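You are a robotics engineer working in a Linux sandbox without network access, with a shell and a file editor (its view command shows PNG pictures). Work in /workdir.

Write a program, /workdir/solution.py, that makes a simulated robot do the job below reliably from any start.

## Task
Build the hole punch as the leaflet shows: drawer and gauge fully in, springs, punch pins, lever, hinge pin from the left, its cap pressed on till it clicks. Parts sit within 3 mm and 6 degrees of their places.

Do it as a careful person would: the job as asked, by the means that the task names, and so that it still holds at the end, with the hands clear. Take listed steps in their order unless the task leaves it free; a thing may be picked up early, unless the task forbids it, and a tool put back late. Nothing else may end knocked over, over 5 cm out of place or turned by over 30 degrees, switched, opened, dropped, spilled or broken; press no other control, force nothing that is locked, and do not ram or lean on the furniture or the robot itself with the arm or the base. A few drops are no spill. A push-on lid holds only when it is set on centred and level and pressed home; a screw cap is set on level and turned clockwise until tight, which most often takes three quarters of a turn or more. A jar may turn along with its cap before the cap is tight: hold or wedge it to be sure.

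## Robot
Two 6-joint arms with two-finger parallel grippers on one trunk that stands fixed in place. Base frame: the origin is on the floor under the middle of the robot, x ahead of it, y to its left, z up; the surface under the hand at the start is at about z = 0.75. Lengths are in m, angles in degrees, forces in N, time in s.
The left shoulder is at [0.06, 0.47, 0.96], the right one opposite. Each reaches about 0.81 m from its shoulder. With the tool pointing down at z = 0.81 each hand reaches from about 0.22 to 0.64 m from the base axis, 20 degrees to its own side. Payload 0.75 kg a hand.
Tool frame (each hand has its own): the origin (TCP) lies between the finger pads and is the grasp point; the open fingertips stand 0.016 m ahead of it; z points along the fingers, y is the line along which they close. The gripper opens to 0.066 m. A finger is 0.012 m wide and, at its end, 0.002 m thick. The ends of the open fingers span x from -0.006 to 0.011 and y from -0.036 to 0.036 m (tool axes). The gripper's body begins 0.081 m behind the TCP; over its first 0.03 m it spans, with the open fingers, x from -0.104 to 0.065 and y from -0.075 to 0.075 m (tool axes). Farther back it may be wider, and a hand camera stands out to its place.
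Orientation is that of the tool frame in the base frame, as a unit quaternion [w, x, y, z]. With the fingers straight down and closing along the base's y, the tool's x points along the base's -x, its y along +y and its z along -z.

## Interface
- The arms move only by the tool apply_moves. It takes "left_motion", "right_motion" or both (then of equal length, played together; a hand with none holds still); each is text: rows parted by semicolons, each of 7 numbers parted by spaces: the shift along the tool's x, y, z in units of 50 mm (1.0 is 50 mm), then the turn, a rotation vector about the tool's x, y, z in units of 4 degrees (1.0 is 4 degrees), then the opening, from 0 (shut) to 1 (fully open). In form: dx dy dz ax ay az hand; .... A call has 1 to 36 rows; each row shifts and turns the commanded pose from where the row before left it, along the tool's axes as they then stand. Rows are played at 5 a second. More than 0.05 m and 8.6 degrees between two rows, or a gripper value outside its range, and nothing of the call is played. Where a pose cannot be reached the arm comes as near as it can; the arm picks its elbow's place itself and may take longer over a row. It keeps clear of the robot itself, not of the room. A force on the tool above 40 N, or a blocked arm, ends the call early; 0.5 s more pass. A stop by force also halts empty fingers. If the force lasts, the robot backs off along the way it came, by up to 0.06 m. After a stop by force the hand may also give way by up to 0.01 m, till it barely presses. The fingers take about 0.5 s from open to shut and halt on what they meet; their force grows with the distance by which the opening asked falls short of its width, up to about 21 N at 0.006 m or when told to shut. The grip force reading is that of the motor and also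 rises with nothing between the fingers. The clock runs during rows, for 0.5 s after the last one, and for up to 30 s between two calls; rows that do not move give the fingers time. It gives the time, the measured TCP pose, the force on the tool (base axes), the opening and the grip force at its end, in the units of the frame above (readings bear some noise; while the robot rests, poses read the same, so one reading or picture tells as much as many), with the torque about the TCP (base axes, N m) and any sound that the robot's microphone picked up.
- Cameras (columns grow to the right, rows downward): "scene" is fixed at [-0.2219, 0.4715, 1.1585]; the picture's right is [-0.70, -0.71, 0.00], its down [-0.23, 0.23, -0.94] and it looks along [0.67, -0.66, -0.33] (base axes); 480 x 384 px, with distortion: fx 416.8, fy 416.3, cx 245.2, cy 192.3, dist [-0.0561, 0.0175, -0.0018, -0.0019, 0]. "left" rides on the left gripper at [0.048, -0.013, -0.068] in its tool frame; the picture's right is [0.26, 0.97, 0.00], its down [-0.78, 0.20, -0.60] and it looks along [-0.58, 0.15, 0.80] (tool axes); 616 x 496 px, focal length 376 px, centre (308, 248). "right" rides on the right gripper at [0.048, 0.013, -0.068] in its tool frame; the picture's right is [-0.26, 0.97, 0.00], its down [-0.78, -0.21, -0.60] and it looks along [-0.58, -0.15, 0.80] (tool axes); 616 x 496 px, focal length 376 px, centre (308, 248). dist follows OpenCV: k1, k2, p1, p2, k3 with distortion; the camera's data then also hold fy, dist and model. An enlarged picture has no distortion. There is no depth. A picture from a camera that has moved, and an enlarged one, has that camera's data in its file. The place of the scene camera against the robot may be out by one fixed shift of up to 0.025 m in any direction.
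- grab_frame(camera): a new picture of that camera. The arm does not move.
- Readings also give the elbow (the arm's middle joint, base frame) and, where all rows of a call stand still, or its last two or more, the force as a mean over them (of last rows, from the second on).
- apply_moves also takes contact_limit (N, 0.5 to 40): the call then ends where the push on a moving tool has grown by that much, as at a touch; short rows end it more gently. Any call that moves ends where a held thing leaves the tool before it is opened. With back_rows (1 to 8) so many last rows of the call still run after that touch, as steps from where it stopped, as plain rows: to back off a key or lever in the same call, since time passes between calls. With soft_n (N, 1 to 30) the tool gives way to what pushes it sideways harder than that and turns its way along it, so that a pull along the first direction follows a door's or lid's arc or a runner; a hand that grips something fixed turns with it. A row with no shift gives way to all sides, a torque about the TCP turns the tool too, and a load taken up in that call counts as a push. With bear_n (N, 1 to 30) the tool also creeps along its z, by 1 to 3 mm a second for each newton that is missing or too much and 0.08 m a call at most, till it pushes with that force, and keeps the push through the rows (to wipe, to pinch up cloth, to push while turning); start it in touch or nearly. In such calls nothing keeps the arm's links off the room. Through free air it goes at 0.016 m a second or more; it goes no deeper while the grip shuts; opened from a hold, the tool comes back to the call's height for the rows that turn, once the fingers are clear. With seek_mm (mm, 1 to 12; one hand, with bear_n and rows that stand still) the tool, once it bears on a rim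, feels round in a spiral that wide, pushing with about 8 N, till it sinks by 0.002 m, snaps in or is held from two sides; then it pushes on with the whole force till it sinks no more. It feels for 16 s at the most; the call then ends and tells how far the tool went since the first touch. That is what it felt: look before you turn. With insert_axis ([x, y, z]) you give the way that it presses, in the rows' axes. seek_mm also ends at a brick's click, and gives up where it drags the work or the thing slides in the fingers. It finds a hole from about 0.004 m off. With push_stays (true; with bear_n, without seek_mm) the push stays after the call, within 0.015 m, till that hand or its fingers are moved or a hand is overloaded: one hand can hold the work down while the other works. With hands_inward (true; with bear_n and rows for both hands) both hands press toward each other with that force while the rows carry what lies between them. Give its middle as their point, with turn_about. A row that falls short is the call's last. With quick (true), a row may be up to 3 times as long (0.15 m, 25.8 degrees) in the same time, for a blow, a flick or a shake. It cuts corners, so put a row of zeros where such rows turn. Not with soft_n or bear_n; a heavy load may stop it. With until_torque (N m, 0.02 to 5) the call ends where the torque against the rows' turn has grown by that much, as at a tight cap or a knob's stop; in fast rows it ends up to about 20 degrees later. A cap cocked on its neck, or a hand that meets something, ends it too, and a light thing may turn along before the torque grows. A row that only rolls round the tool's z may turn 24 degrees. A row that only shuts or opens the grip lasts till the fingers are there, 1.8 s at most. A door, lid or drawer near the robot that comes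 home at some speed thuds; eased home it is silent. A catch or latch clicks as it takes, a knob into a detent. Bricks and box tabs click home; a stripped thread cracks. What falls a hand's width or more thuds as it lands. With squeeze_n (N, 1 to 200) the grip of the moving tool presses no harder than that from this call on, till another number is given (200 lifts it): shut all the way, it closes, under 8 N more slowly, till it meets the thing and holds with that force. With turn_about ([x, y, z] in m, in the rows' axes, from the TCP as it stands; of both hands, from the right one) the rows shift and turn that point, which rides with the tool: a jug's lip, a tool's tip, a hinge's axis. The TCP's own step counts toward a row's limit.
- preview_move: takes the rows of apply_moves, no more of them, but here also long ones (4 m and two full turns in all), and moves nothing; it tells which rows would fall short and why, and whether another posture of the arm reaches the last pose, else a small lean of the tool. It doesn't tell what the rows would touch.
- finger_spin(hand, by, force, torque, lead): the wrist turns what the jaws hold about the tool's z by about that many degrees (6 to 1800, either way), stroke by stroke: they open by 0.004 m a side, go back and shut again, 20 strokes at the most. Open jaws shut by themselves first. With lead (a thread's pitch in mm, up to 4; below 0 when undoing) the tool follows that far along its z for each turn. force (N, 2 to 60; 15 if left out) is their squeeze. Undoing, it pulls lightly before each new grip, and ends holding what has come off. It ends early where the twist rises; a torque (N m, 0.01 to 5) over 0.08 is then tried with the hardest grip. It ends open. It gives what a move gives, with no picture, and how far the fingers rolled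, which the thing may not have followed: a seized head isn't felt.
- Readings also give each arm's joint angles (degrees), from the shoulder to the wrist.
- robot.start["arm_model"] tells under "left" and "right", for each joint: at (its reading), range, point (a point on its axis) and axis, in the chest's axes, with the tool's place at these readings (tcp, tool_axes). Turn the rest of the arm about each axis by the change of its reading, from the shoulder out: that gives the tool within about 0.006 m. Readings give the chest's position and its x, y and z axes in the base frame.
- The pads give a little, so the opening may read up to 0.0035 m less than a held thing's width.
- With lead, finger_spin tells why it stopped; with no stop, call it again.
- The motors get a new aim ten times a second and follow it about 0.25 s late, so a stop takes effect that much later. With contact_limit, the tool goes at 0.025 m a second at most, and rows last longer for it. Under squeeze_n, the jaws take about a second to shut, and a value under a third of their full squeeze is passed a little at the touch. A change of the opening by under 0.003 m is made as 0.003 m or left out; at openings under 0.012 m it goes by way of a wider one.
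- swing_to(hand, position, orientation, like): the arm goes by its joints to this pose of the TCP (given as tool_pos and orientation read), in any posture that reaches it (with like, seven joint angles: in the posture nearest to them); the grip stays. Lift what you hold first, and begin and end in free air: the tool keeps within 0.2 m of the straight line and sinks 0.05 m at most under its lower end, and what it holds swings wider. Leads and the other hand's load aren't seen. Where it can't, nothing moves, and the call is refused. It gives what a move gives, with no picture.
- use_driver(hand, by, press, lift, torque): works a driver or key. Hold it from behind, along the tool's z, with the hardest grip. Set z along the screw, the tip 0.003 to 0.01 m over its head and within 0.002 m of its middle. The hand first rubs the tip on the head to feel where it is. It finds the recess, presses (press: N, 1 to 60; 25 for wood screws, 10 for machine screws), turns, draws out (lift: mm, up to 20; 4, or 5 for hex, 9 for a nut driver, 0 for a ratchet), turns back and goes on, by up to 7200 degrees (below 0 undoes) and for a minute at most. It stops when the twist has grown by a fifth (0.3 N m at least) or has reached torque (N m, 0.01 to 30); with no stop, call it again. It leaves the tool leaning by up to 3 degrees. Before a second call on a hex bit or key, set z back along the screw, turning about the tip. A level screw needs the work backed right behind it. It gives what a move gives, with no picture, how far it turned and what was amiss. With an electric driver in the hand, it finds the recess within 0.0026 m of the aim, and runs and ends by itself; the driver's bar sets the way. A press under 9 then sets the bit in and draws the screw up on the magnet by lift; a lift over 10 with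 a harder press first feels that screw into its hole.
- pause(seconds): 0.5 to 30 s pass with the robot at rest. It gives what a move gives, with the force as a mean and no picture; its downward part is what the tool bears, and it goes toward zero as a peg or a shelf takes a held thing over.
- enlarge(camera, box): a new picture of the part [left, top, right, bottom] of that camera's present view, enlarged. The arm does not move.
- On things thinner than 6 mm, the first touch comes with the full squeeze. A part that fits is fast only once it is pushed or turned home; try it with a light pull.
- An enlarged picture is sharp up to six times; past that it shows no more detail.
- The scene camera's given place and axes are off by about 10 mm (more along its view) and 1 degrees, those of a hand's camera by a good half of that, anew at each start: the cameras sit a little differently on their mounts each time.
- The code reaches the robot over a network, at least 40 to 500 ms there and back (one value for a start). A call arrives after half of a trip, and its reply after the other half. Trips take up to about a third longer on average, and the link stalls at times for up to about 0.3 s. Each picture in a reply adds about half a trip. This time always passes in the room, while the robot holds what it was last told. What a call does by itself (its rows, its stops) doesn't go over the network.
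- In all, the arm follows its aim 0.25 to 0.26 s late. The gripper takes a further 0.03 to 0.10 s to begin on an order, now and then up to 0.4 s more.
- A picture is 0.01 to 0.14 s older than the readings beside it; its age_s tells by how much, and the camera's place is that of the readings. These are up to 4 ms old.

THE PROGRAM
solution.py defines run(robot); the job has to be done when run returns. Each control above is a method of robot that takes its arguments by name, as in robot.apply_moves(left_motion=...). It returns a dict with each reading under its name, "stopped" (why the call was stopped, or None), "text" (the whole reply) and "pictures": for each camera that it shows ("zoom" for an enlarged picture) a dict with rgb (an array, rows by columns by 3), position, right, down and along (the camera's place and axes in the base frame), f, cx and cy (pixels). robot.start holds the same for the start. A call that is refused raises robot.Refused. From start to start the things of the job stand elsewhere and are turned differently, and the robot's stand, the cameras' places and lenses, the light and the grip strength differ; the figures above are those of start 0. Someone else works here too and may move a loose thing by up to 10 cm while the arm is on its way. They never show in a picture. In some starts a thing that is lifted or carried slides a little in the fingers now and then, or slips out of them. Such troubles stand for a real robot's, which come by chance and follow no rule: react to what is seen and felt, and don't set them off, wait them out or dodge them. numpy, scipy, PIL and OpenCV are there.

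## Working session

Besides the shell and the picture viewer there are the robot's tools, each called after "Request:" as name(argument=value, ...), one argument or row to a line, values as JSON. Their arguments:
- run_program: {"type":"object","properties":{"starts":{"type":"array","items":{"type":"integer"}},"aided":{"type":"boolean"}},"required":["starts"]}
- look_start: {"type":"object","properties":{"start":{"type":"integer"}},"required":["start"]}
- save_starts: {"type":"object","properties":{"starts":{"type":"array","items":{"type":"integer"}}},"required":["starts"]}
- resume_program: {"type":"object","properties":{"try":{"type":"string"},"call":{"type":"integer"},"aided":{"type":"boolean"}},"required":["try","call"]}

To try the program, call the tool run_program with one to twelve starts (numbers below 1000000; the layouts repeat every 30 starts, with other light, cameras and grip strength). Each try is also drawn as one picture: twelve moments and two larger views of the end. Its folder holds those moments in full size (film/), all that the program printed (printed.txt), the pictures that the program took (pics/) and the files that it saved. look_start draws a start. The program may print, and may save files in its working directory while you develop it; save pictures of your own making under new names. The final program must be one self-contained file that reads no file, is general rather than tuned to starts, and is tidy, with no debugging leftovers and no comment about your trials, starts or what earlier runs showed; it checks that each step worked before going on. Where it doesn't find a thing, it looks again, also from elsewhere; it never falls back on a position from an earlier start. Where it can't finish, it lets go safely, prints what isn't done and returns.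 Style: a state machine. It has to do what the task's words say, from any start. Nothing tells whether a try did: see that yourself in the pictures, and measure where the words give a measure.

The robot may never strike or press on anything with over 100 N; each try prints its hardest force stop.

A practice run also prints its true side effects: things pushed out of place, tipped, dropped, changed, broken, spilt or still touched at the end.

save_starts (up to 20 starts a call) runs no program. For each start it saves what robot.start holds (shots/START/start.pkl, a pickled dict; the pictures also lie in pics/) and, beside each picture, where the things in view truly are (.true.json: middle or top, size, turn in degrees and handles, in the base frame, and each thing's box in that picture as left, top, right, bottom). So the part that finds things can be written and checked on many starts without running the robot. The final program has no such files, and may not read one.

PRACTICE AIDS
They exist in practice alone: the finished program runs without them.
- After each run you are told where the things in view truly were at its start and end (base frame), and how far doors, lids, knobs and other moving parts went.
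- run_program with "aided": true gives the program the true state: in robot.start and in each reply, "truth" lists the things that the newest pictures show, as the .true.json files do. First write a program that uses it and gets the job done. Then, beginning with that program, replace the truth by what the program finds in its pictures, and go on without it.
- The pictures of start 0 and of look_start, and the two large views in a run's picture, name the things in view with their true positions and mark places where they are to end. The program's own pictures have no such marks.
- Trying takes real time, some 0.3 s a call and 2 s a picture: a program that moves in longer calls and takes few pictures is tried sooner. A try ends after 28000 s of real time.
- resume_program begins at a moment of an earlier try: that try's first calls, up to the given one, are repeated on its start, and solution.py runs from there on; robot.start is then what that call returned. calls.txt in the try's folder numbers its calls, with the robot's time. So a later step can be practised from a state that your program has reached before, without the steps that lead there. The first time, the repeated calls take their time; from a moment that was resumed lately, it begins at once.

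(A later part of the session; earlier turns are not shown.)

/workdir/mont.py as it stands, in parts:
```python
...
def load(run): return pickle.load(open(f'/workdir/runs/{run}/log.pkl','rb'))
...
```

```bash
cd /workdir; cat dev.py; cat pm.py; cat lib1.py; cat views.py
```

```text
import pickle,glob,sys,time,json,os
for _f in sorted(glob.glob('/workdir/src/[a-y]_*.py')): exec(compile(open(_f).read(),_f,'exec'))
np.set_printoptions(precision=3,suppress=True,linewidth=170)
def load(run): return pickle.load(open(f'/workdir/runs/{run}/log.pkl','rb'))
def campose(p): return pose(p['position'],Rotation.from_matrix(np.c_[p['right'],p['down'],p['along']]).as_matrix())
def overlay(view,items,scale=1,gain=None):
    im=view.rgb.astype(np.float32)
    if gain: im=255*(im/255)**gain
    im=cv2.resize(im.astype(np.uint8),None,fx=scale,fy=scale,interpolation=cv2.INTER_CUBIC)
    cols=[(255,0,255),(0,255,0),(0,200,255),(255,128,0),(255,0,0),(0,0,255)]
    for k,(sh,pl) in enumerate(items):
        e=Edges(view,sh,pl,step=4.0/scale,most=3000)
        for p in e.pixels:
            x,y=np.round((p+0.5)*scale-0.5).astype(int); im[y,x]=cols[k%6]
            if scale<2: im[y,x+1]=cols[k%6]
    return im
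def sheet(ims,cols=3,out='/workdir/pics/a.png',tags=None,scale=1):
    ims=[np.ascontiguousarray(cv2.resize(i,None,fx=scale,fy=scale,interpolation=cv2.INTER_AREA) if scale!=1 else i.copy()) for i in ims]
    for i,t in zip(ims,tags or []): cv2.putText(i,str(t),(4,14),0,0.5,(0,0,0),3); cv2.putText(i,str(t),(4,14),0,0.5,(255,255,0),1)
    while len(ims)%cols: ims.append(ims[0]*0)
    cv2.imwrite(out,np.vstack([np.hstack(ims[i:i+cols]) for i in range(0,len(ims),cols)])[:,:,::-1])
def fmt(M): return f"{M[:3,3]*1000} {turn_vector(M[:3,:3])/DEG}"
from dev import *
def m_base(p):
    s=Shape()
    s.box((-p['fx'],p['fx']),(-p['fy'],p['fy']),(1,p['fz']),bevel=0.3)
    s.box((-58,58),(-62,62),(p['fz'],p['top']),bevel=1.2)
    for k in(-1,1):
        s.box((p['g0'],p['g1']),(k*p['gy0'],k*p['gy1']),(p['gb'],p['gt']),bevel=0.6)
        s.box((p['gs'],p['g1']),(k*p['gy0'],k*p['gy1']),(p['top'],p['gb']+1),bevel=0.6)
        s.lathe([(p['gt'],p['ro']),(p['rt']-0.5,p['ro'])],(p['gx'],k*35))
        s.box((p['c0'],p['c1']),(k*p['cy0'],k*p['cy1']),(p['top'],p['ct']),bevel=0.6)
        s.box((p['k0'],p['k1']),(k*p['ky'],k*p['cy0']),(p['kb'],p['kt']),bevel=0.6)
        s.box((p['k0'],p['s0']),(k*p['ky'],k*p['cy0']),(p['kt'],p['st']),bevel=0.6)
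        s.box((p['s1'],p['k1']),(k*p['ky'],k*p['cy0']),(p['kt'],p['st']),bevel=0.6)
        s.draw(circle(p['hr'],(p['hx'],p['hz']),16),k*p['cy1'],1,k)
        s.draw(circle(p['hr'],(p['hx'],p['hz']),16),k*p['cy0'],1,-k)
        s.draw(circle(p['ri'],(p['gx'],k*35)),p['rt']-0.49)
    s.draw(rectangle((p['d0'],p['d1']),(p['dz0'],p['dz1'])),-62,1,-1)
    s.draw(rectangle((p['u0'],p['u1']),(p['uz0'],p['uz1'])),62,1,1)
    return s
def m_board(p):
    s=Shape()
    s.box((-120,160),(-345,345),(-12,0),bevel=0.6)
    s.box((p['rail'],160),(-345,345),(0,18),bevel=0.6)
    s.box((-p['mx'],p['mx']),(-p['my'],p['my']),(0,1))
    s.box((p['ra0'],p['ra1']),(p['ray0'],p['ray1']),(0,p['rat']),bevel=0.6)
    for y in(-125,-175): s.draw(circle(p['rar'],(112,y),12),p['rat'])
    s.box((115-p['cpx'],115+p['cpx']),(p['cpy0'],p['cpy1']),(0,p['cpt']),bevel=0.6)
    for y in(p['hy0'],p['hy1']):
        s.box((60-p['hwx'],60+p['hwx']),(y-p['hwy'],y+p['hwy']),(0,p['ht']),bevel=0.5)
        for k in(-1,1): s.box((60+k*p['hi'],60+k*p['ho']),(y-p['hwy'],y+p['hwy']),(p['ht'],p['htt']),bevel=0.5)
    for y in(125,175): s.lathe([(0,p['pr']),(p['ph'],p['pr'])],(105,y),sides=16)
    return s
PAR=dict(fx=58,fy=62,fz=3,top=21,g0=3.5,g1=35,gy0=24,gy1=46,gb=24,gs=26,gt=41,ro=9.5,ri=7.5,rt=44,gx=14,c0=29,c1=58,cy0=52.5,cy1=56.5,ct=87,k0=29.5,k1=57.5,ky=46,kb=63,kt=68,st=74,s0=34,s1=53,hr=3,hx=44,hz=78.5,
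 d0=-2,d1=30,dz0=4.5,dz1=17,u0=-39.5,u1=-27.5,uz0=8.5,uz1=17,
 rail=152,mx=75,my=85,ra0=101,ra1=123,ray0=-187,ray1=-113,rat=16,rar=3.3,cpx=5,cpy0=-288,cpy1=-268,cpt=6,hy0=-305,hy1=-225,hwx=8,hwy=4,ht=9.5,hi=3,ho=6,htt=14,pr=3,ph=6)
def jointfit(shots,objs,par,free,iters=4,widths=(3,2,1.5,1),psig=1.5,verbose=True,campr=(10,3)):
    """shots: list of dict(views=[View],cam=pose,objs=[names]); objs: name->(builder, placefn(par))"""
    par=dict(par);p0=dict(par);n=len(free);c0=[s['cam'].copy() for s in shots]
    for width in widths:
        sh={k:b(par).finish() for k,(b,f) in objs.items()};pl={k:f(par) for k,(b,f) in objs.items()}
        dV={}
        for k,(b,f) in objs.items():
            D=np.zeros((len(sh[k].corners),3,n))
            for a,nm in enumerate(free):
                q=dict(par);q[nm]+=0.01
                D[:,:,a]=(apply(inverse(pl[k])@f(q),b(q).corners)-sh[k].corners)/0.01
            dV[k]=D
        Js=[];Os=[];Ms=[];Ws=[]
        for si,s in enumerate(shots):
            for v in s['views']:
                v.camera=s['cam']
                for k in getattr(v,'objs',s['objs']):
                    v.screens=[(sh[o],pl[o]) for o in getattr(v,'objs',s['objs']) if o!=k]+s.get('scr',lambda c:[])(s['cam'])
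                    e=Edges(v,sh[k],pl[k],step=4,most=900)
                    if not e.count: continue
                    o,m=e.peaks(int(3*width+3))
                    J=np.zeros((e.count,n+6*len(shots)))
                    en=sh[k].ends[sh[k].line[e.index]];t=sh[k].share[e.index][:,None,None]
                    J[:,:n]=np.einsum('ni,nia->na',e.gradient,dV[k][en[:,0]]*(1-t)+dV[k][en[:,1]]*t)
                    rel=inverse(s['cam'])@pl[k];g=e.gradient@rel[:3,:3].T;Xc=apply(rel,e.points)
                    J[:,n+6*si:n+6*si+6]=-np.c_[g,np.cross(Xc,g)]
                    Js.append(J);Os.append(o);Ms.append(m)
        J=np.vstack(Js);O=np.vstack(Os);M=np.vstack(Ms)
        pri=np.r_[np.ones(n)/psig**2,np.tile(np.r_[np.ones(3)/(campr[0]*MM)**2,np.ones(3)/(campr[1]*DEG)**2],len(shots))]
        pull=np.r_[[par[k]-p0[k] for k in free],np.concatenate([difference(c,s['cam']) for c,s in zip(c0,shots)])]
        x=np.zeros(J.shape[1])
        for it in range(iters):
            aim,w=nearest_peaks(O,M,J@x,width);Jw=J*(w/(3*width**2))[:,None];H=Jw.T@J+np.diag(pri)
            x=np.linalg.solve(H,Jw.T@aim-pri*pull)
        for a,k in enumerate(free): par[k]+=x[a]
        for si,s in enumerate(shots): s['cam']=stepped(s['cam'],x[n+6*si:][:6])
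    sd=np.sqrt(np.diag(np.linalg.inv(H)))
    if verbose: print('support',w.mean().round(3),' '.join(f'{k}={par[k]:.2f}'+(f'(±{sd[a]:.1f})' if sd[a]>0.25 else '') for a,k in enumerate(free)))
    for s in shots:
        for v in s['views']: v.camera=s['cam']
    return par
I4=lambda p:np.eye(4)
def m_finger(p,k):
    s=Shape()
    def sec(z,x0,x1,t=None):
        t=p['t0']+p['ts']/100*(16-z) if t is None else t
        return [(x,k*y,z) for x in(x0,x1) for y in(p['yo']+p['ys']/100*(16-z),t)]
    back=lambda z:p['xa']-p['sa']/100*(16-z);front=lambda z:p['xb']+p['sb']/100*(16-z)
    zh=p['zh'];xh=p['xh']
    s.solid(sec(16,back(16),front(16))+sec(zh,back(zh),front(zh)))
    s.solid(sec(zh,back(zh),xh)+sec(-38,back(-38),xh-p['sh']/100*(zh+38)))
    zk=p['zk']
    s.solid(sec(zh,xh,front(zh))+sec(zk,xh+p['sg']/100*(zh-zk),front(zk)))
    prof=[(front(zk),zk)]+[(p['kx']+p['kr']*np.cos(a),p['kz']+p['kr']*np.sin(a)) for a in np.radians([55,35,15,-5,-25,-45,-65,-90])]+[(front(zk)-7,zk-1)]
    s.solid([(x,k*y,z) for x,z in prof for y in(p['yo']+p['ys']/100*(16-z),p['t0']+p['ts']/100*(16-zk))],edges=False)
    s.box((p['bx0'],p['bx1']),(k*p['by0'],k*p['by1']),(-81,p['bz']),edges=False)
    return s
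def tool(l,h): 
    q=l[h+'_orientation'];return pose(l[h+'_tool_pos'],Rotation.from_quat(q[1:]+q[:1]).as_matrix())
import numpy as np, time, pickle
from scipy.spatial.transform import Rotation as Rot
np.set_printoptions(precision=4,suppress=True,linewidth=160)
def q2R(q): return Rot.from_quat([q[1],q[2],q[3],q[0]]).as_matrix()
def R2q(R):
    q=Rot.from_matrix(R).as_quat(); return [float(q[3]),float(q[0]),float(q[1]),float(q[2])]
DOWN=np.diag([-1.,1,-1])
def rot(ax,d): return Rot.from_euler(ax,d,degrees=True).as_matrix()
def expm(v):
    a=np.linalg.norm(v)
    K=np.array([[0,-v[2],v[1]],[v[2],0,-v[0]],[-v[1],v[0],0]])
    if a<1e-9: return np.eye(3)+K
    return np.eye(3)+np.sin(a)/a*K+(1-np.cos(a))/a**2*K@K
def logm(R): return Rot.from_matrix(R).as_rotvec()
def T(p,R=np.eye(3)):
    M=np.eye(4);M[:3,:3]=R;M[:3,3]=p;return M
def inv(M): return T(-M[:3,:3].T@M[:3,3],M[:3,:3].T)
J6=[0,1,3,4,5,6]
class Kin:
    def __init__(s,start,h):
        m=start['arm_model'][h]
        s.at=np.radians(m['at'])[J6]; s.rng=np.radians(m['range'])[J6]
        o=np.round(start['chest position'],3)
        s.pt=np.array(m['point'])[J6]+o; a=np.array(m['axis'])[J6]; s.ax=a/np.linalg.norm(a,axis=1)[:,None]
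        s.M=T(np.array(m['tcp'])+o,Rot.from_matrix(np.array(m['tool_axes']).T).as_matrix())
    def fk(s,q,jac=False):
        R=np.eye(3);p=np.zeros(3);A=[];P=[]
        for i in range(6):
            A.append(R@s.ax[i]);P.append(R@s.pt[i]+p)
            E=expm(s.ax[i]*(q[i]-s.at[i])); p=p+R@(s.pt[i]-E@s.pt[i]); R=R@E
        M=T(p,R)@s.M
        if not jac: return M
        A=np.array(A);P=np.array(P)
        return M,np.vstack([np.cross(A,M[:3,3]-P).T,A.T])
    def ik(s,M,q):
        q=q.copy()
        for i in range(60):
            F,J=s.fk(q,True)
            e=np.r_[M[:3,3]-F[:3,3],logm(M[:3,:3]@F[:3,:3].T)]
            if np.abs(e).max()<1e-6: return q
            d=np.linalg.solve(J.T@J+1e-6*np.eye(6),J.T@e)
            q=np.clip(q+d*min(1,0.3/np.abs(d).max()),s.rng[:,0],s.rng[:,1])
        return None
def row(A,Bm,g):
    D=inv(A)@Bm
    return ' '.join(f'{v:.5f}' for v in (*(D[:3,3]/0.05),*(np.degrees(logm(D[:3,:3]))/4),g))
def line(A,Bm,step=0.045,astep=8):
    rv=logm(A[:3,:3].T@Bm[:3,:3]);d=Bm[:3,3]-A[:3,3]
    n=int(max(1,np.ceil(np.linalg.norm(d)/step),np.ceil(np.degrees(np.linalg.norm(rv))/astep)))
    return [T(A[:3,3]+d*i/n,A[:3,:3]@expm(rv*i/n)) for i in range(1,n+1)]
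class B:
    def __init__(s,robot):
        s.r=robot;s.last=robot.start;s.log=[];s.pics=[]
        s.g={'left':1,'right':1}
        s.k={h:Kin(robot.start,h) for h in s.g}
        s.cmd={h:s.pose(h) for h in s.g}
    def pose(s,h): return T(np.array(s.last[h+'_tool_pos']),q2R(s.last[h+'_orientation']))
    def q(s,h): return np.radians(s.last[h+'_joint angles'])[J6]
    def rec(s,o,tag=''):
        if 'left_tool_pos' in o: s.last=o
        s.log.append((tag,{k:v for k,v in o.items() if k!='pictures'},dict(s.cmd)))
        return o
    def path(s,h,Ms,g=None,tag='',**k):
        if g is not None: s.g[h]=g
        rows=[]
        for M in Ms: rows.append(row(s.cmd[h],M,s.g[h])); s.cmd[h]=M
        o=s.rec(s.r.apply_moves(**{h+'_motion':'; '.join(rows)},**k),tag)
        if o['stopped'] or any('reach' in a for a in o): print(tag,o['stopped'],[(a,b) for a,b in o.items() if 'reach' in a])
        return o
    def go(s,h,M,g=None,tag='',hold=0,step=0.045,**k):
        return s.path(h,line(s.cmd[h],M,step)+[M]*hold,g,tag,**k)
    def swing(s,h,M,tag='',**k):
        o=s.r.swing_to(hand=h,position=[float(v) for v in M[:3,3]],orientation=R2q(M[:3,:3]),**k)
        s.cmd[h]=M
        return s.rec(o,tag)
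    def pic(s,c,box=None,tag=''):
        p=s.r.grab_frame(camera=c)['pictures'][c] if box is None else s.r.enlarge(camera=c,box=[int(v) for v in box])['pictures']['zoom']
        p=dict(p,cam=c,tag=tag,last={k:v for k,v in s.last.items() if k not in('pictures','text')}); s.pics.append(p); return p
    def save(s,n='log.pkl'): pickle.dump((s.log,s.pics),open(n,'wb'))
CAM={'left':(np.array([0.048,-0.013,-0.068]),np.array([-0.58,0.15,0.80])),'right':(np.array([0.048,0.013,-0.068]),np.array([-0.58,-0.15,0.80]))}
def ori(yaw,tilt): return rot('z',yaw)@rot('y',-tilt)@DOWN
def view(h,target,d,yaw,tilt):
    R=ori(yaw,tilt); c,a=CAM[h]
    return T(np.array(target)-R@(a*d+c),R)
def qseed(h,M):
    sg=1 if h=='right' else -1
    az=np.arctan2(M[1,3]+sg*0.47,M[0,3]-0.06)
    yaw=np.arctan2(-M[1,0],-M[0,0])
    return np.array([sg*az,0.2,1.4,0,1.3,sg*((az-yaw+np.pi)%(2*np.pi)-np.pi)])
```

```bash
cd /workdir; cat mont.py; cat f1.py; cat f5.py; cat e3.py | head -80; python3 -c "
import pickle;p,c=pickle.load(open('fit1.pkl','rb'));print({k:round(v,2) for k,v in p.items()})"; cat shots/0/pics/000_scene.true.json | head -c 3000; ls shots/0 shots/0/pics
```

```text
import pickle,sys,numpy as np,cv2
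def load(run): return pickle.load(open(f'/workdir/runs/{run}/log.pkl','rb'))
def mont(imgs,tags,out,cols=3,scale=1.0):
    ims=[]
    for im,t in zip(imgs,tags):
        im=cv2.resize(np.ascontiguousarray(im),(int(616*scale),int(496*scale)),interpolation=cv2.INTER_AREA if scale<1 else cv2.INTER_CUBIC)
        cv2.putText(im,t,(4,16),0,0.5,(255,0,255),1); ims.append(im)
    while len(ims)%cols: ims.append(ims[0]*0)
    W=np.vstack([np.hstack(ims[i:i+cols]) for i in range(0,len(ims),cols)])
    cv2.imwrite(out,W[:,:,::-1])
if __name__=='__main__':
    _,P=load(sys.argv[1])
    if len(sys.argv)==2: print([(i,p['tag']) for i,p in enumerate(P)])
    else:
        I=[int(a) for a in sys.argv[2].split(',')]
        mont([P[i]['rgb'] for i in I],[f"{i} {P[i]['tag']}" for i in I],'/workdir/pics/a.png',int(sys.argv[3]) if len(sys.argv)>3 else 3,float(sys.argv[4]) if len(sys.argv)>4 else 1)
from pm import *
_,P=load('006_start0');c0=pickle.load(open('cams0.pkl','rb'));W=at(375,-50,762)
shots=[dict(views=[View(P[i-1]),View(P[i])],cam=c0[i],objs=['base','board']) for i in c0]
objs={'base':(m_base,I4),'board':(m_board,I4)}
par=jointfit(shots,objs,PAR,list(PAR),widths=(3,2,2,1.5,1,1))
pickle.dump((par,{i:s['cam'] for i,s in zip(c0,shots)}),open('fit1.pkl','wb'))
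B,D=m_base(par).finish(),m_board(par).finish()
ims=[]
for k in (0,1,2,6):
    v=shots[k]['views'][1];v.screens=[(B,np.eye(4))];ims.append(overlay(v,[(B,np.eye(4)),(D,np.eye(4))],1.5,0.7 if k<5 else 1.3))
sheet(ims,2)
from pm import *
par={'t0': 1.87, 'ts': 43.55, 'yo': 0.08, 'ys': 9.74, 'xa': -1, 'xb': 9, 'sa': 35.5,'sh':35.5,'sg':19.4, 'sb': 19.4, 'zh': -1.73, 'xh': 2.8, 'zk': -38., 'kx': 18, 'kz': -48.84, 'kr': 8.51, 'bx0': -18.0, 'bx1': 20.0, 'by0': 7.0, 'by1': 25.0, 'bz': -57.0}
objs={};shots=[]
def fing(g):
    n=[]
    for k in(-1,1):
        nm=f'f{k}_{g}';objs[nm]=((lambda p,k=k:m_finger(p,k)),(lambda p,k=k,g=g:pose([0,k*g/2,0])));n.append(nm)
    return n
def both(g):
    s=Shape()
    for k in(-1,1):
        f=m_finger(par,k);o=len(s.corners);s.corners=np.vstack([s.corners,f.corners+[0,k*g/2,0]])
        s.solids+=[np.c_[q[:,:3],q[:,3]-q[:,1]*k*g/2] for q in f.solids];s.lines+=[(l[0]+o,l[1]+o)+l[2:] for l in f.lines]
    return s.finish()
F=both(0.066);given=[];outs=[]
for s in (3,4,10):
    _,P=load(f'008_start{s}')
    for h,PP in(('left',P[:4]),('right',P[4:8])):
        C=inverse(tool(PP[0]['last'],h))@campose(PP[0]);vs=[View(p,C) for p in PP]
        r=fit_shape(vs[:1],F,np.eye(4),spread(4,0.7,C))
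        for v,p in zip(vs,PP): v.objs=fing(p['last'][h+'_finger_gap'])
        given.append((h,C));shots.append(dict(views=vs,cam=inverse(r.pose)@C,objs=None,sup=r.support))
    for p in P[8:]:
        continue
        g=p['last']['left_finger_gap'];F2=both(g)
        H=tool(p['last'],'left');v=View(p,inverse(H)@campose(p))
        best=max((fit_shape([v],F2,np.eye(4),spread(15,3),start=pose([a*0.012,b*0.012,c*0.012])) for a in(-1,0,1) for b in(-1,0,1) for c in(-1,0,1)),key=lambda r:r.support)
        if best.support>0.5: outs.append(dict(views=[v],cam=inverse(best.pose)@v.camera,objs=fing(g),sup=best.support))
for s in range(30):
    st=pickle.load(open(f'shots/{s}/start.pkl','rb'))
    for h in HANDS:
        C=inverse(tool(st,h))@campose(st['pictures'][h]);v=View(st['pictures'][h],C)
        r=fit_shape([v],F,np.eye(4),spread(4,0.7,C))
        given.append((h,C));shots.append(dict(views=[v],cam=inverse(r.pose)@C,objs=fing(0.066),sup=r.support))

free=['t0','ts','xa','xb','sa','sb','zh','xh','yo','ys','sh','sg']
print(np.round([s['sup'] for s in shots],2));par=jointfit(shots[:6]+[s for s in shots[6:] if s['sup']>0.6],objs,par,free,widths=(3,2,1.5,1,1),psig=2,campr=(5,1))
F=both(0.066)
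for s,(h,C) in list(zip(shots,given))[6:]:
    v=s['views'][0];v.camera=C;v.screens=[];r=fit_shape([v],F,np.eye(4),spread(4,0.7,C));s['cam']=inverse(r.pose)@C;s['sup']=r.support
print(np.round([s['sup'] for s in shots[6:]],2))
print({k:round(float(v),2) for k,v in par.items()})
for h in HANDS:
    D=np.array([np.r_[(s['cam'][:3,3]-C[:3,3])*1000,turn_vector(s['cam'][:3,:3]@C[:3,:3].T)/DEG] for s,(hh,C) in zip(shots,given) if hh==h and s['sup']>0.6])
    print(h,'true-given mean',D.mean(0),'sd',D.std(0));print(D[:3])
ims=[]
for v,g in [(v,float(v.objs[0].split('_')[1])) for v in shots[1]['views'][1:]]+[(s['views'][0],0.033) for s in outs[:3]]:
    v.screens=[]
    ims.append(overlay(v,[(both(g),np.eye(4))],1,0.5))
sheet(ims,3)
def run(robot):
    b=B(robot)
    def shot(h,tg,d,yaw,tilt,zoom,tag):
        M=view(h,tg,d,yaw,tilt)
        q=b.k[h].ik(M,qseed(h,M))
        if q is None: print('no ik',tag); return
        U=b.cmd[h].copy();U[2,3]=max(U[2,3],0.95); b.go(h,U)
        U=M.copy();U[2,3]=max(U[2,3],0.95)
        try: b.swing(h,U)
        except robot.Refused as e: print(tag,e); return
        b.go(h,M); b.rec(robot.pause(seconds=2))
        b.pic(h,tag=tag)
        for z in zoom:
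            b.pic(h,[308-308/z,248-248/z,308+308/z,248+248/z],tag=tag+f'_z{z}')
    b.swing('left',T([0.3,0.40,1.0],DOWN))
    B0=np.array([0.375,-0.05,0])
    shot('right',B0+[0.02,0,0.80],0.24,0,0,[1.6],'base_front')
    shot('right',B0+[0.02,0,0.80],0.24,90,0,[1.6],'base_r')
    shot('right',B0+[0.02,-0.05,0.80],0.22,80,30,[2],'base_rlow')
    shot('right',B0+[0.02,0.,0.80],0.24,40,-15,[1.6],'base_top')
    shot('right',B0+[0.02,0.,0.80],0.26,130,0,[1.6],'base_rb')
    shot('right',B0+[0.04,0.05,0.82],0.2,60,20,[4],'cheek_l_in')
    shot('right',B0+[0.02,-0.035,0.80],0.2,20,-10,[5],'guide')
    shot('right',[0.339,-0.333,0.771],0.22,0,-10,[1.6],'drawer')
    shot('right',[0.339,-0.333,0.771],0.22,70,10,[1.6],'drawer2')
    shot('right',[0.45,-0.316,0.771],0.22,0,0,[1.6],'hinge')
    shot('right',[0.49,-0.328,0.774],0.18,-70,20,[5],'cap')
    shot('right',[0.434,-0.38,0.774],0.18,20,0,[5],'hingetip')
    shot('right',[0.434,-0.26,0.774],0.18,20,0,[5],'hingehead')
    shot('right',[0.50,-0.177,0.783],0.2,20,20,[3],'pin')
    b.go('right',T(b.cmd['right'][:3,3]+[0,0,0.1],b.cmd['right'][:3,:3]))
    b.swing('right',T([0.3,-0.4,1.0],DOWN))
    shot('left',B0+[0.0,0,0.80],0.24,-90,0,[1.6],'base_l')
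    shot('left',B0+[0.0,0.05,0.80],0.22,-80,30,[2],'base_llow')
    shot('left',[0.429,0.225,0.779],0.22,0,-10,[1.6],'lever')
    shot('left',[0.429,0.225,0.779],0.22,-90,25,[1.6],'lever2')
    shot('left',[0.293,0.213,0.773],0.22,-20,0,[1.8],'gauge')
    shot('left',[0.293,0.213,0.773],0.22,-120,10,[1.8],'gauge2')
    shot('left',[0.48,0.125,0.771],0.18,-30,15,[6],'spring')
    b.save()
{'fx': np.float64(57.78), 'fy': np.float64(62.09), 'fz': np.float64(4.42), 'top': np.float64(20.41), 'g0': np.float64(2.85), 'g1': np.float64(36.04), 'gy0': np.float64(24.11), 'gy1': np.float64(46.08), 'gb': np.float64(24.83), 'gs': np.float64(25.13), 'gt': np.float64(41.55), 'ro': np.float64(8.44), 'ri': np.float64(8.33), 'rt': np.float64(45.22), 'gx': np.float64(13.36), 'c0': np.float64(28.9), 'c1': np.float64(57.98), 'cy0': np.float64(52.1), 'cy1': np.float64(56.06), 'ct': np.float64(87.99), 'k0': np.float64(28.86), 'k1': np.float64(58.13), 'ky': np.float64(45.21), 'kb': np.float64(61.9), 'kt': np.float64(67.92), 'st': np.float64(73.49), 's0': np.float64(33.36), 's1': np.float64(54.58), 'hr': np.float64(3.05), 'hx': np.float64(43.81), 'hz': np.float64(79.22), 'd0': np.float64(-2.01), 'd1': np.float64(29.94), 'dz0': np.float64(4.32), 'dz1': np.float64(16.69), 'u0': np.float64(-40.15), 'u1': np.float64(-28.19), 'uz0': np.float64(8.47), 'uz1': np.float64(16.32), 'rail': np.float64(153.25), 'mx': np.float64(75.36), 'my': np.float64(85.34), 'ra0': np.float64(101.47), 'ra1': np.float64(123.76), 'ray0': np.float64(-187.69), 'ray1': np.float64(-112.77), 'rat': np.float64(18.14), 'rar': np.float64(3.45), 'cpx': np.float64(6.95), 'cpy0': np.float64(-288.67), 'cpy1': np.float64(-267.44), 'cpt': np.float64(5.81), 'hy0': np.float64(-304.15), 'hy1': np.float64(-223.8), 'hwx': np.float64(10.03), 'hwy':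 np.float64(3.74), 'ht': np.float64(9.84), 'hi': np.float64(2.9), 'ho': np.float64(5.93), 'htt': np.float64(13.14), 'pr': np.float64(3.35), 'ph': np.float64(6.87)}
{"time_s": 0.0, "things": [{"name": "chip drawer", "centre": [0.339, -0.333, 0.771], "size": [0.137, 0.036, 0.018], "yaw": 48.0, "tilt": 0, "foot_top_z": [0.762, 0.78], "box": [296, 209, 353, 220]}, {"name": "paper gauge", "centre": [0.293, 0.213, 0.773], "size": [0.112, 0.018, 0.023], "yaw": -90.0, "tilt": 0, "foot_top_z": [0.762, 0.785], "box": [102, 300, 172, 339]}, {"name": "return spring", "centre": [0.492, 0.041, 0.771], "size": [0.013, 0.013, 0.018], "yaw": 38.0, "tilt": 0, "foot_top_z": [0.762, 0.78], "box": [159, 237, 165, 246]}, {"name": "punch pin", "centre": [0.492, -0.103, 0.783], "size": [0.014, 0.014, 0.042], "yaw": -168.0, "tilt": 0, "foot_top_z": [0.762, 0.804], "box": [210, 208, 217, 226]}, {"name": "return spring", "centre": [0.48, 0.125, 0.771], "size": [0.013, 0.013, 0.018], "yaw": -90.0, "tilt": 0, "foot_top_z": [0.762, 0.78], "box": [126, 251, 134, 261]}, {"name": "punch pin", "centre": [0.508, -0.177, 0.783], "size": [0.014, 0.014, 0.042], "yaw": -115.0, "tilt": 0, "foot_top_z": [0.762, 0.804]}, {"name": "punch lever", "centre": [0.429, 0.225, 0.779], "size": [0.103, 0.11, 0.018], "yaw": -90.0, "tilt": 0, "foot_top_z": [0.77, 0.788], "box": [52, 257, 120, 302]}, {"name": "hinge pin", "centre": [0.434, -0.316, 0.774], "size": [0.012, 0.012, 0.136], "yaw": 0.0, "tilt": 90, "foot_top_z": [0.767, 0.782], "box": [271, 197, 307, 213]}, {"name": "pin cap", "centre": [0.49, -0.328, 0.774], "size": [0.012, 0.012, 0.016], "yaw": -157.0, "tilt": 90, "foot_top_z": [0.768, 0.78], "box": [274, 196, 281, 202]}, {"name": "punch base", "centre": [0.375, -0.05, 0.806], "size": [0.124, 0.116, 0.086], "yaw":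 -90.0, "tilt": 0, "foot_top_z": [0.763, 0.849], "box": [190, 197, 270, 269]}, {"name": "punch parts board", "centre": [0.395, -0.05, 0.765], "size": [0.69, 0.28, 0.03], "yaw": -90.0, "tilt": 0, "foot_top_z": [0.75, 0.78], "box": [31, 188, 363, 355]}, {"name": "punch leaflet", "centre": [0.663, -0.062, 0.883], "size": [0.42, 0.193, 0.265], "yaw": -88.0, "tilt": 0, "foot_top_z": [0.75, 1.015], "box": [54, 102, 242, 251]}, {"name": "index card", "centre": [0.66, 0.32, 0.751], "size": [0.127, 0.076, 0.002], "yaw": -87.0, "tilt": 0, "foot_top_z": [0.749, 0.753], "box": [-3, 249, 39, 276]}]}shots/0:
pics
start.pkl

shots/0/pics:
000_left.json
000_left.png
000_left.true.json
000_right.json
000_right.png
000_right.true.json
000_scene.json
000_scene.png
000_scene.true.json
```

View /workdir/start0/pics/000_scene.png

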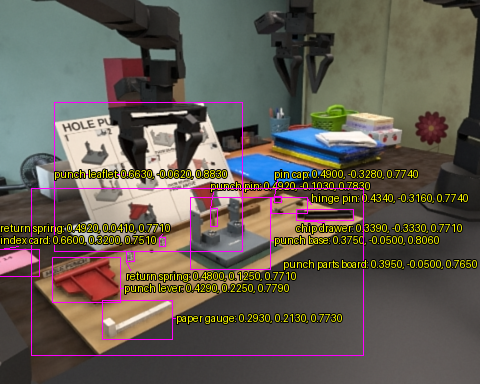

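```bash
cd /workdir; python3 mont.py 006_start0 14,15,16,17 2 1.3; cp pics/a.png pics/b1.png; python3 mont.py 006_start0 32,33,34,35 2 1.3; cp pics/a.png pics/b2.png;  python3 mont.py 006_start0 36,37,38,39 2 1.3; cp pics/a.png pics/b3.png
```

```text
(no output)
```

View /workdir/pics/b1.png

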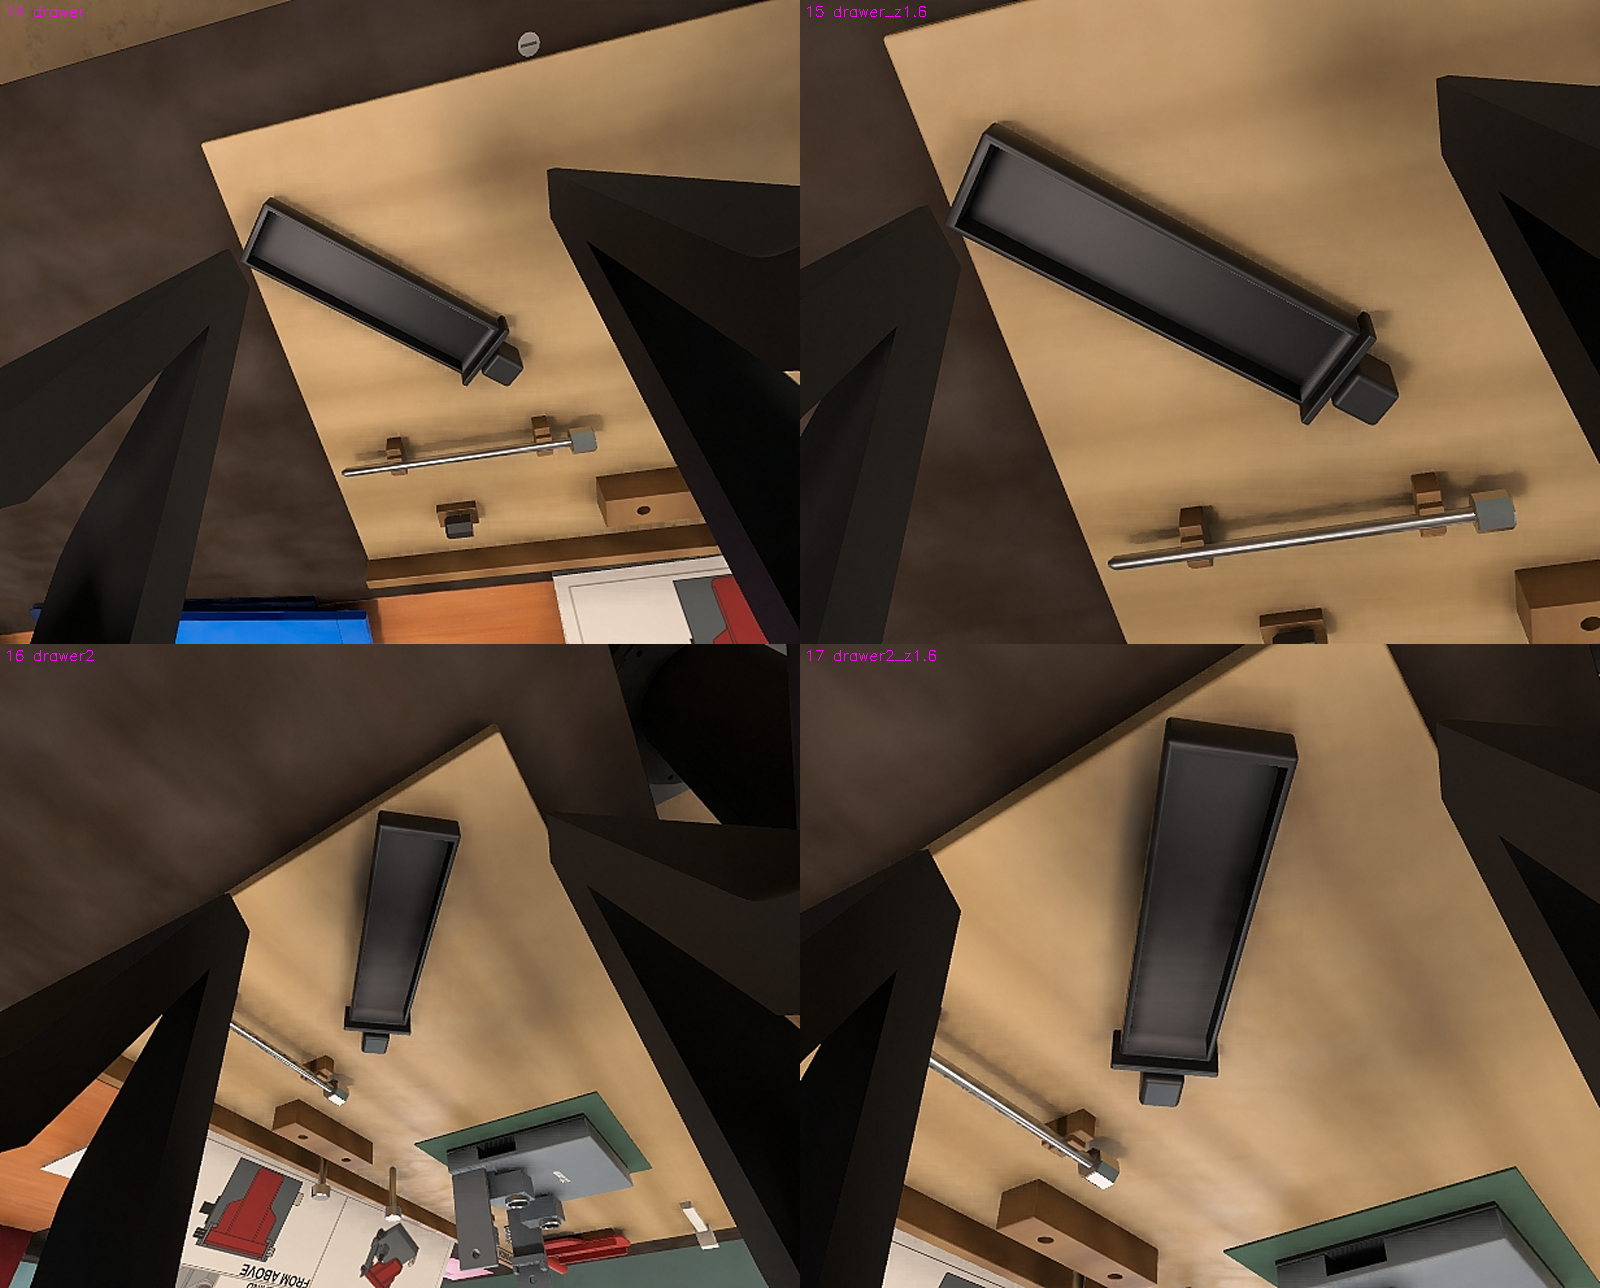

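View /workdir/pics/b2.png

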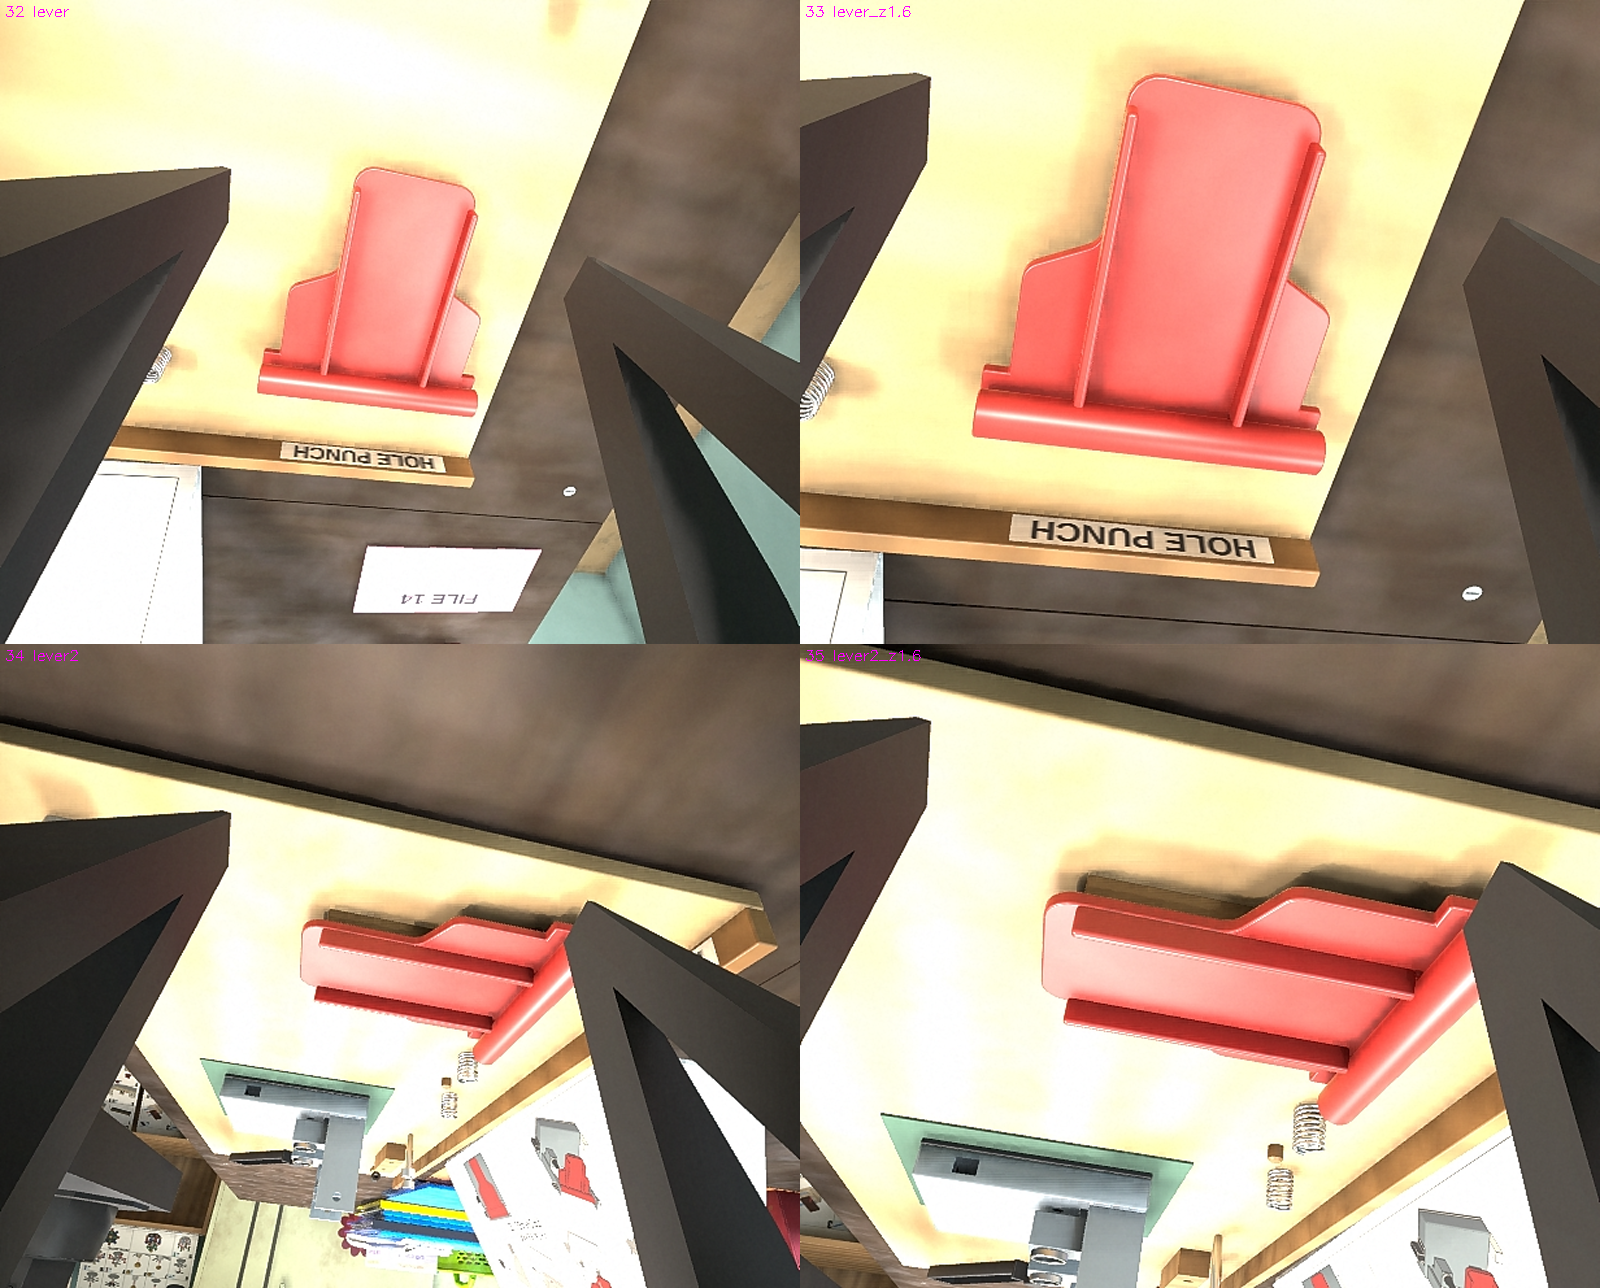

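View /workdir/pics/b3.png

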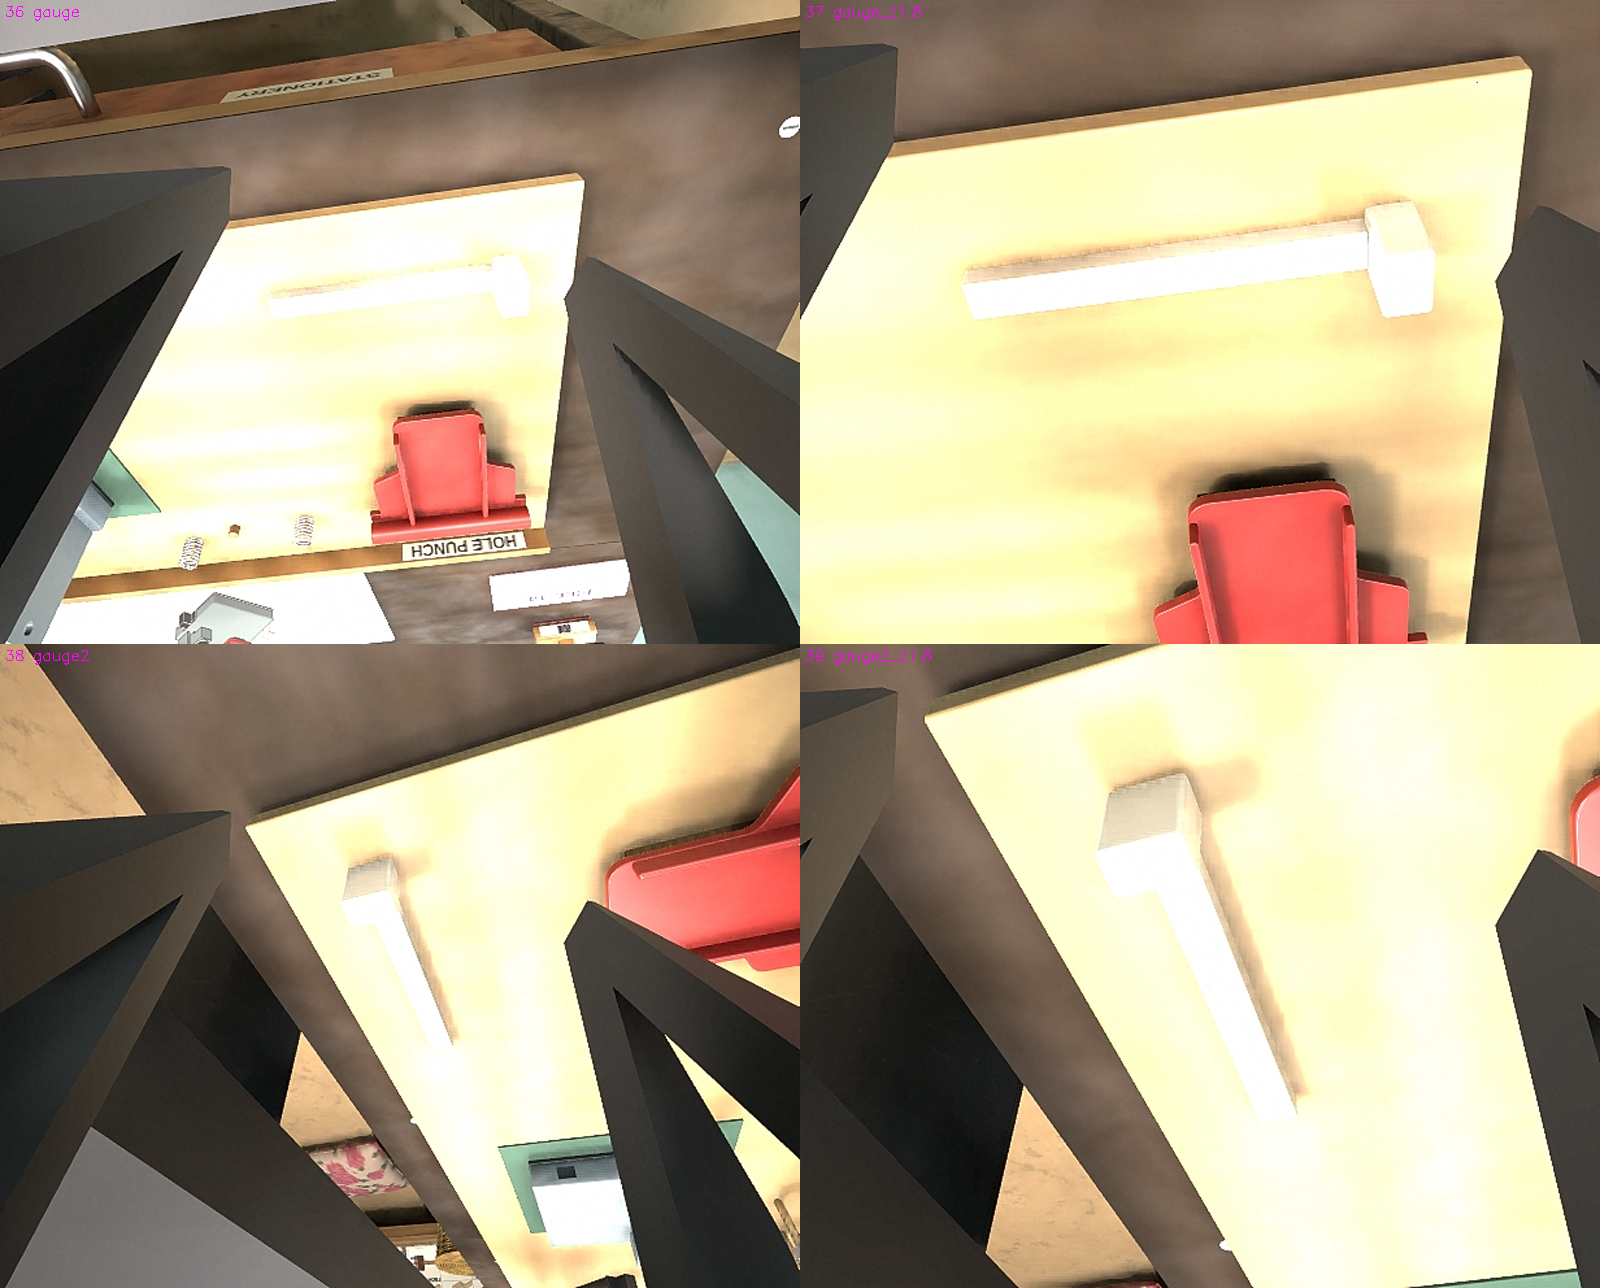

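```bash
cd /workdir; python3 mont.py 006_start0 21,23,25,27,41,13,11,19,31 3 1.0
```

```text
(no output)
```

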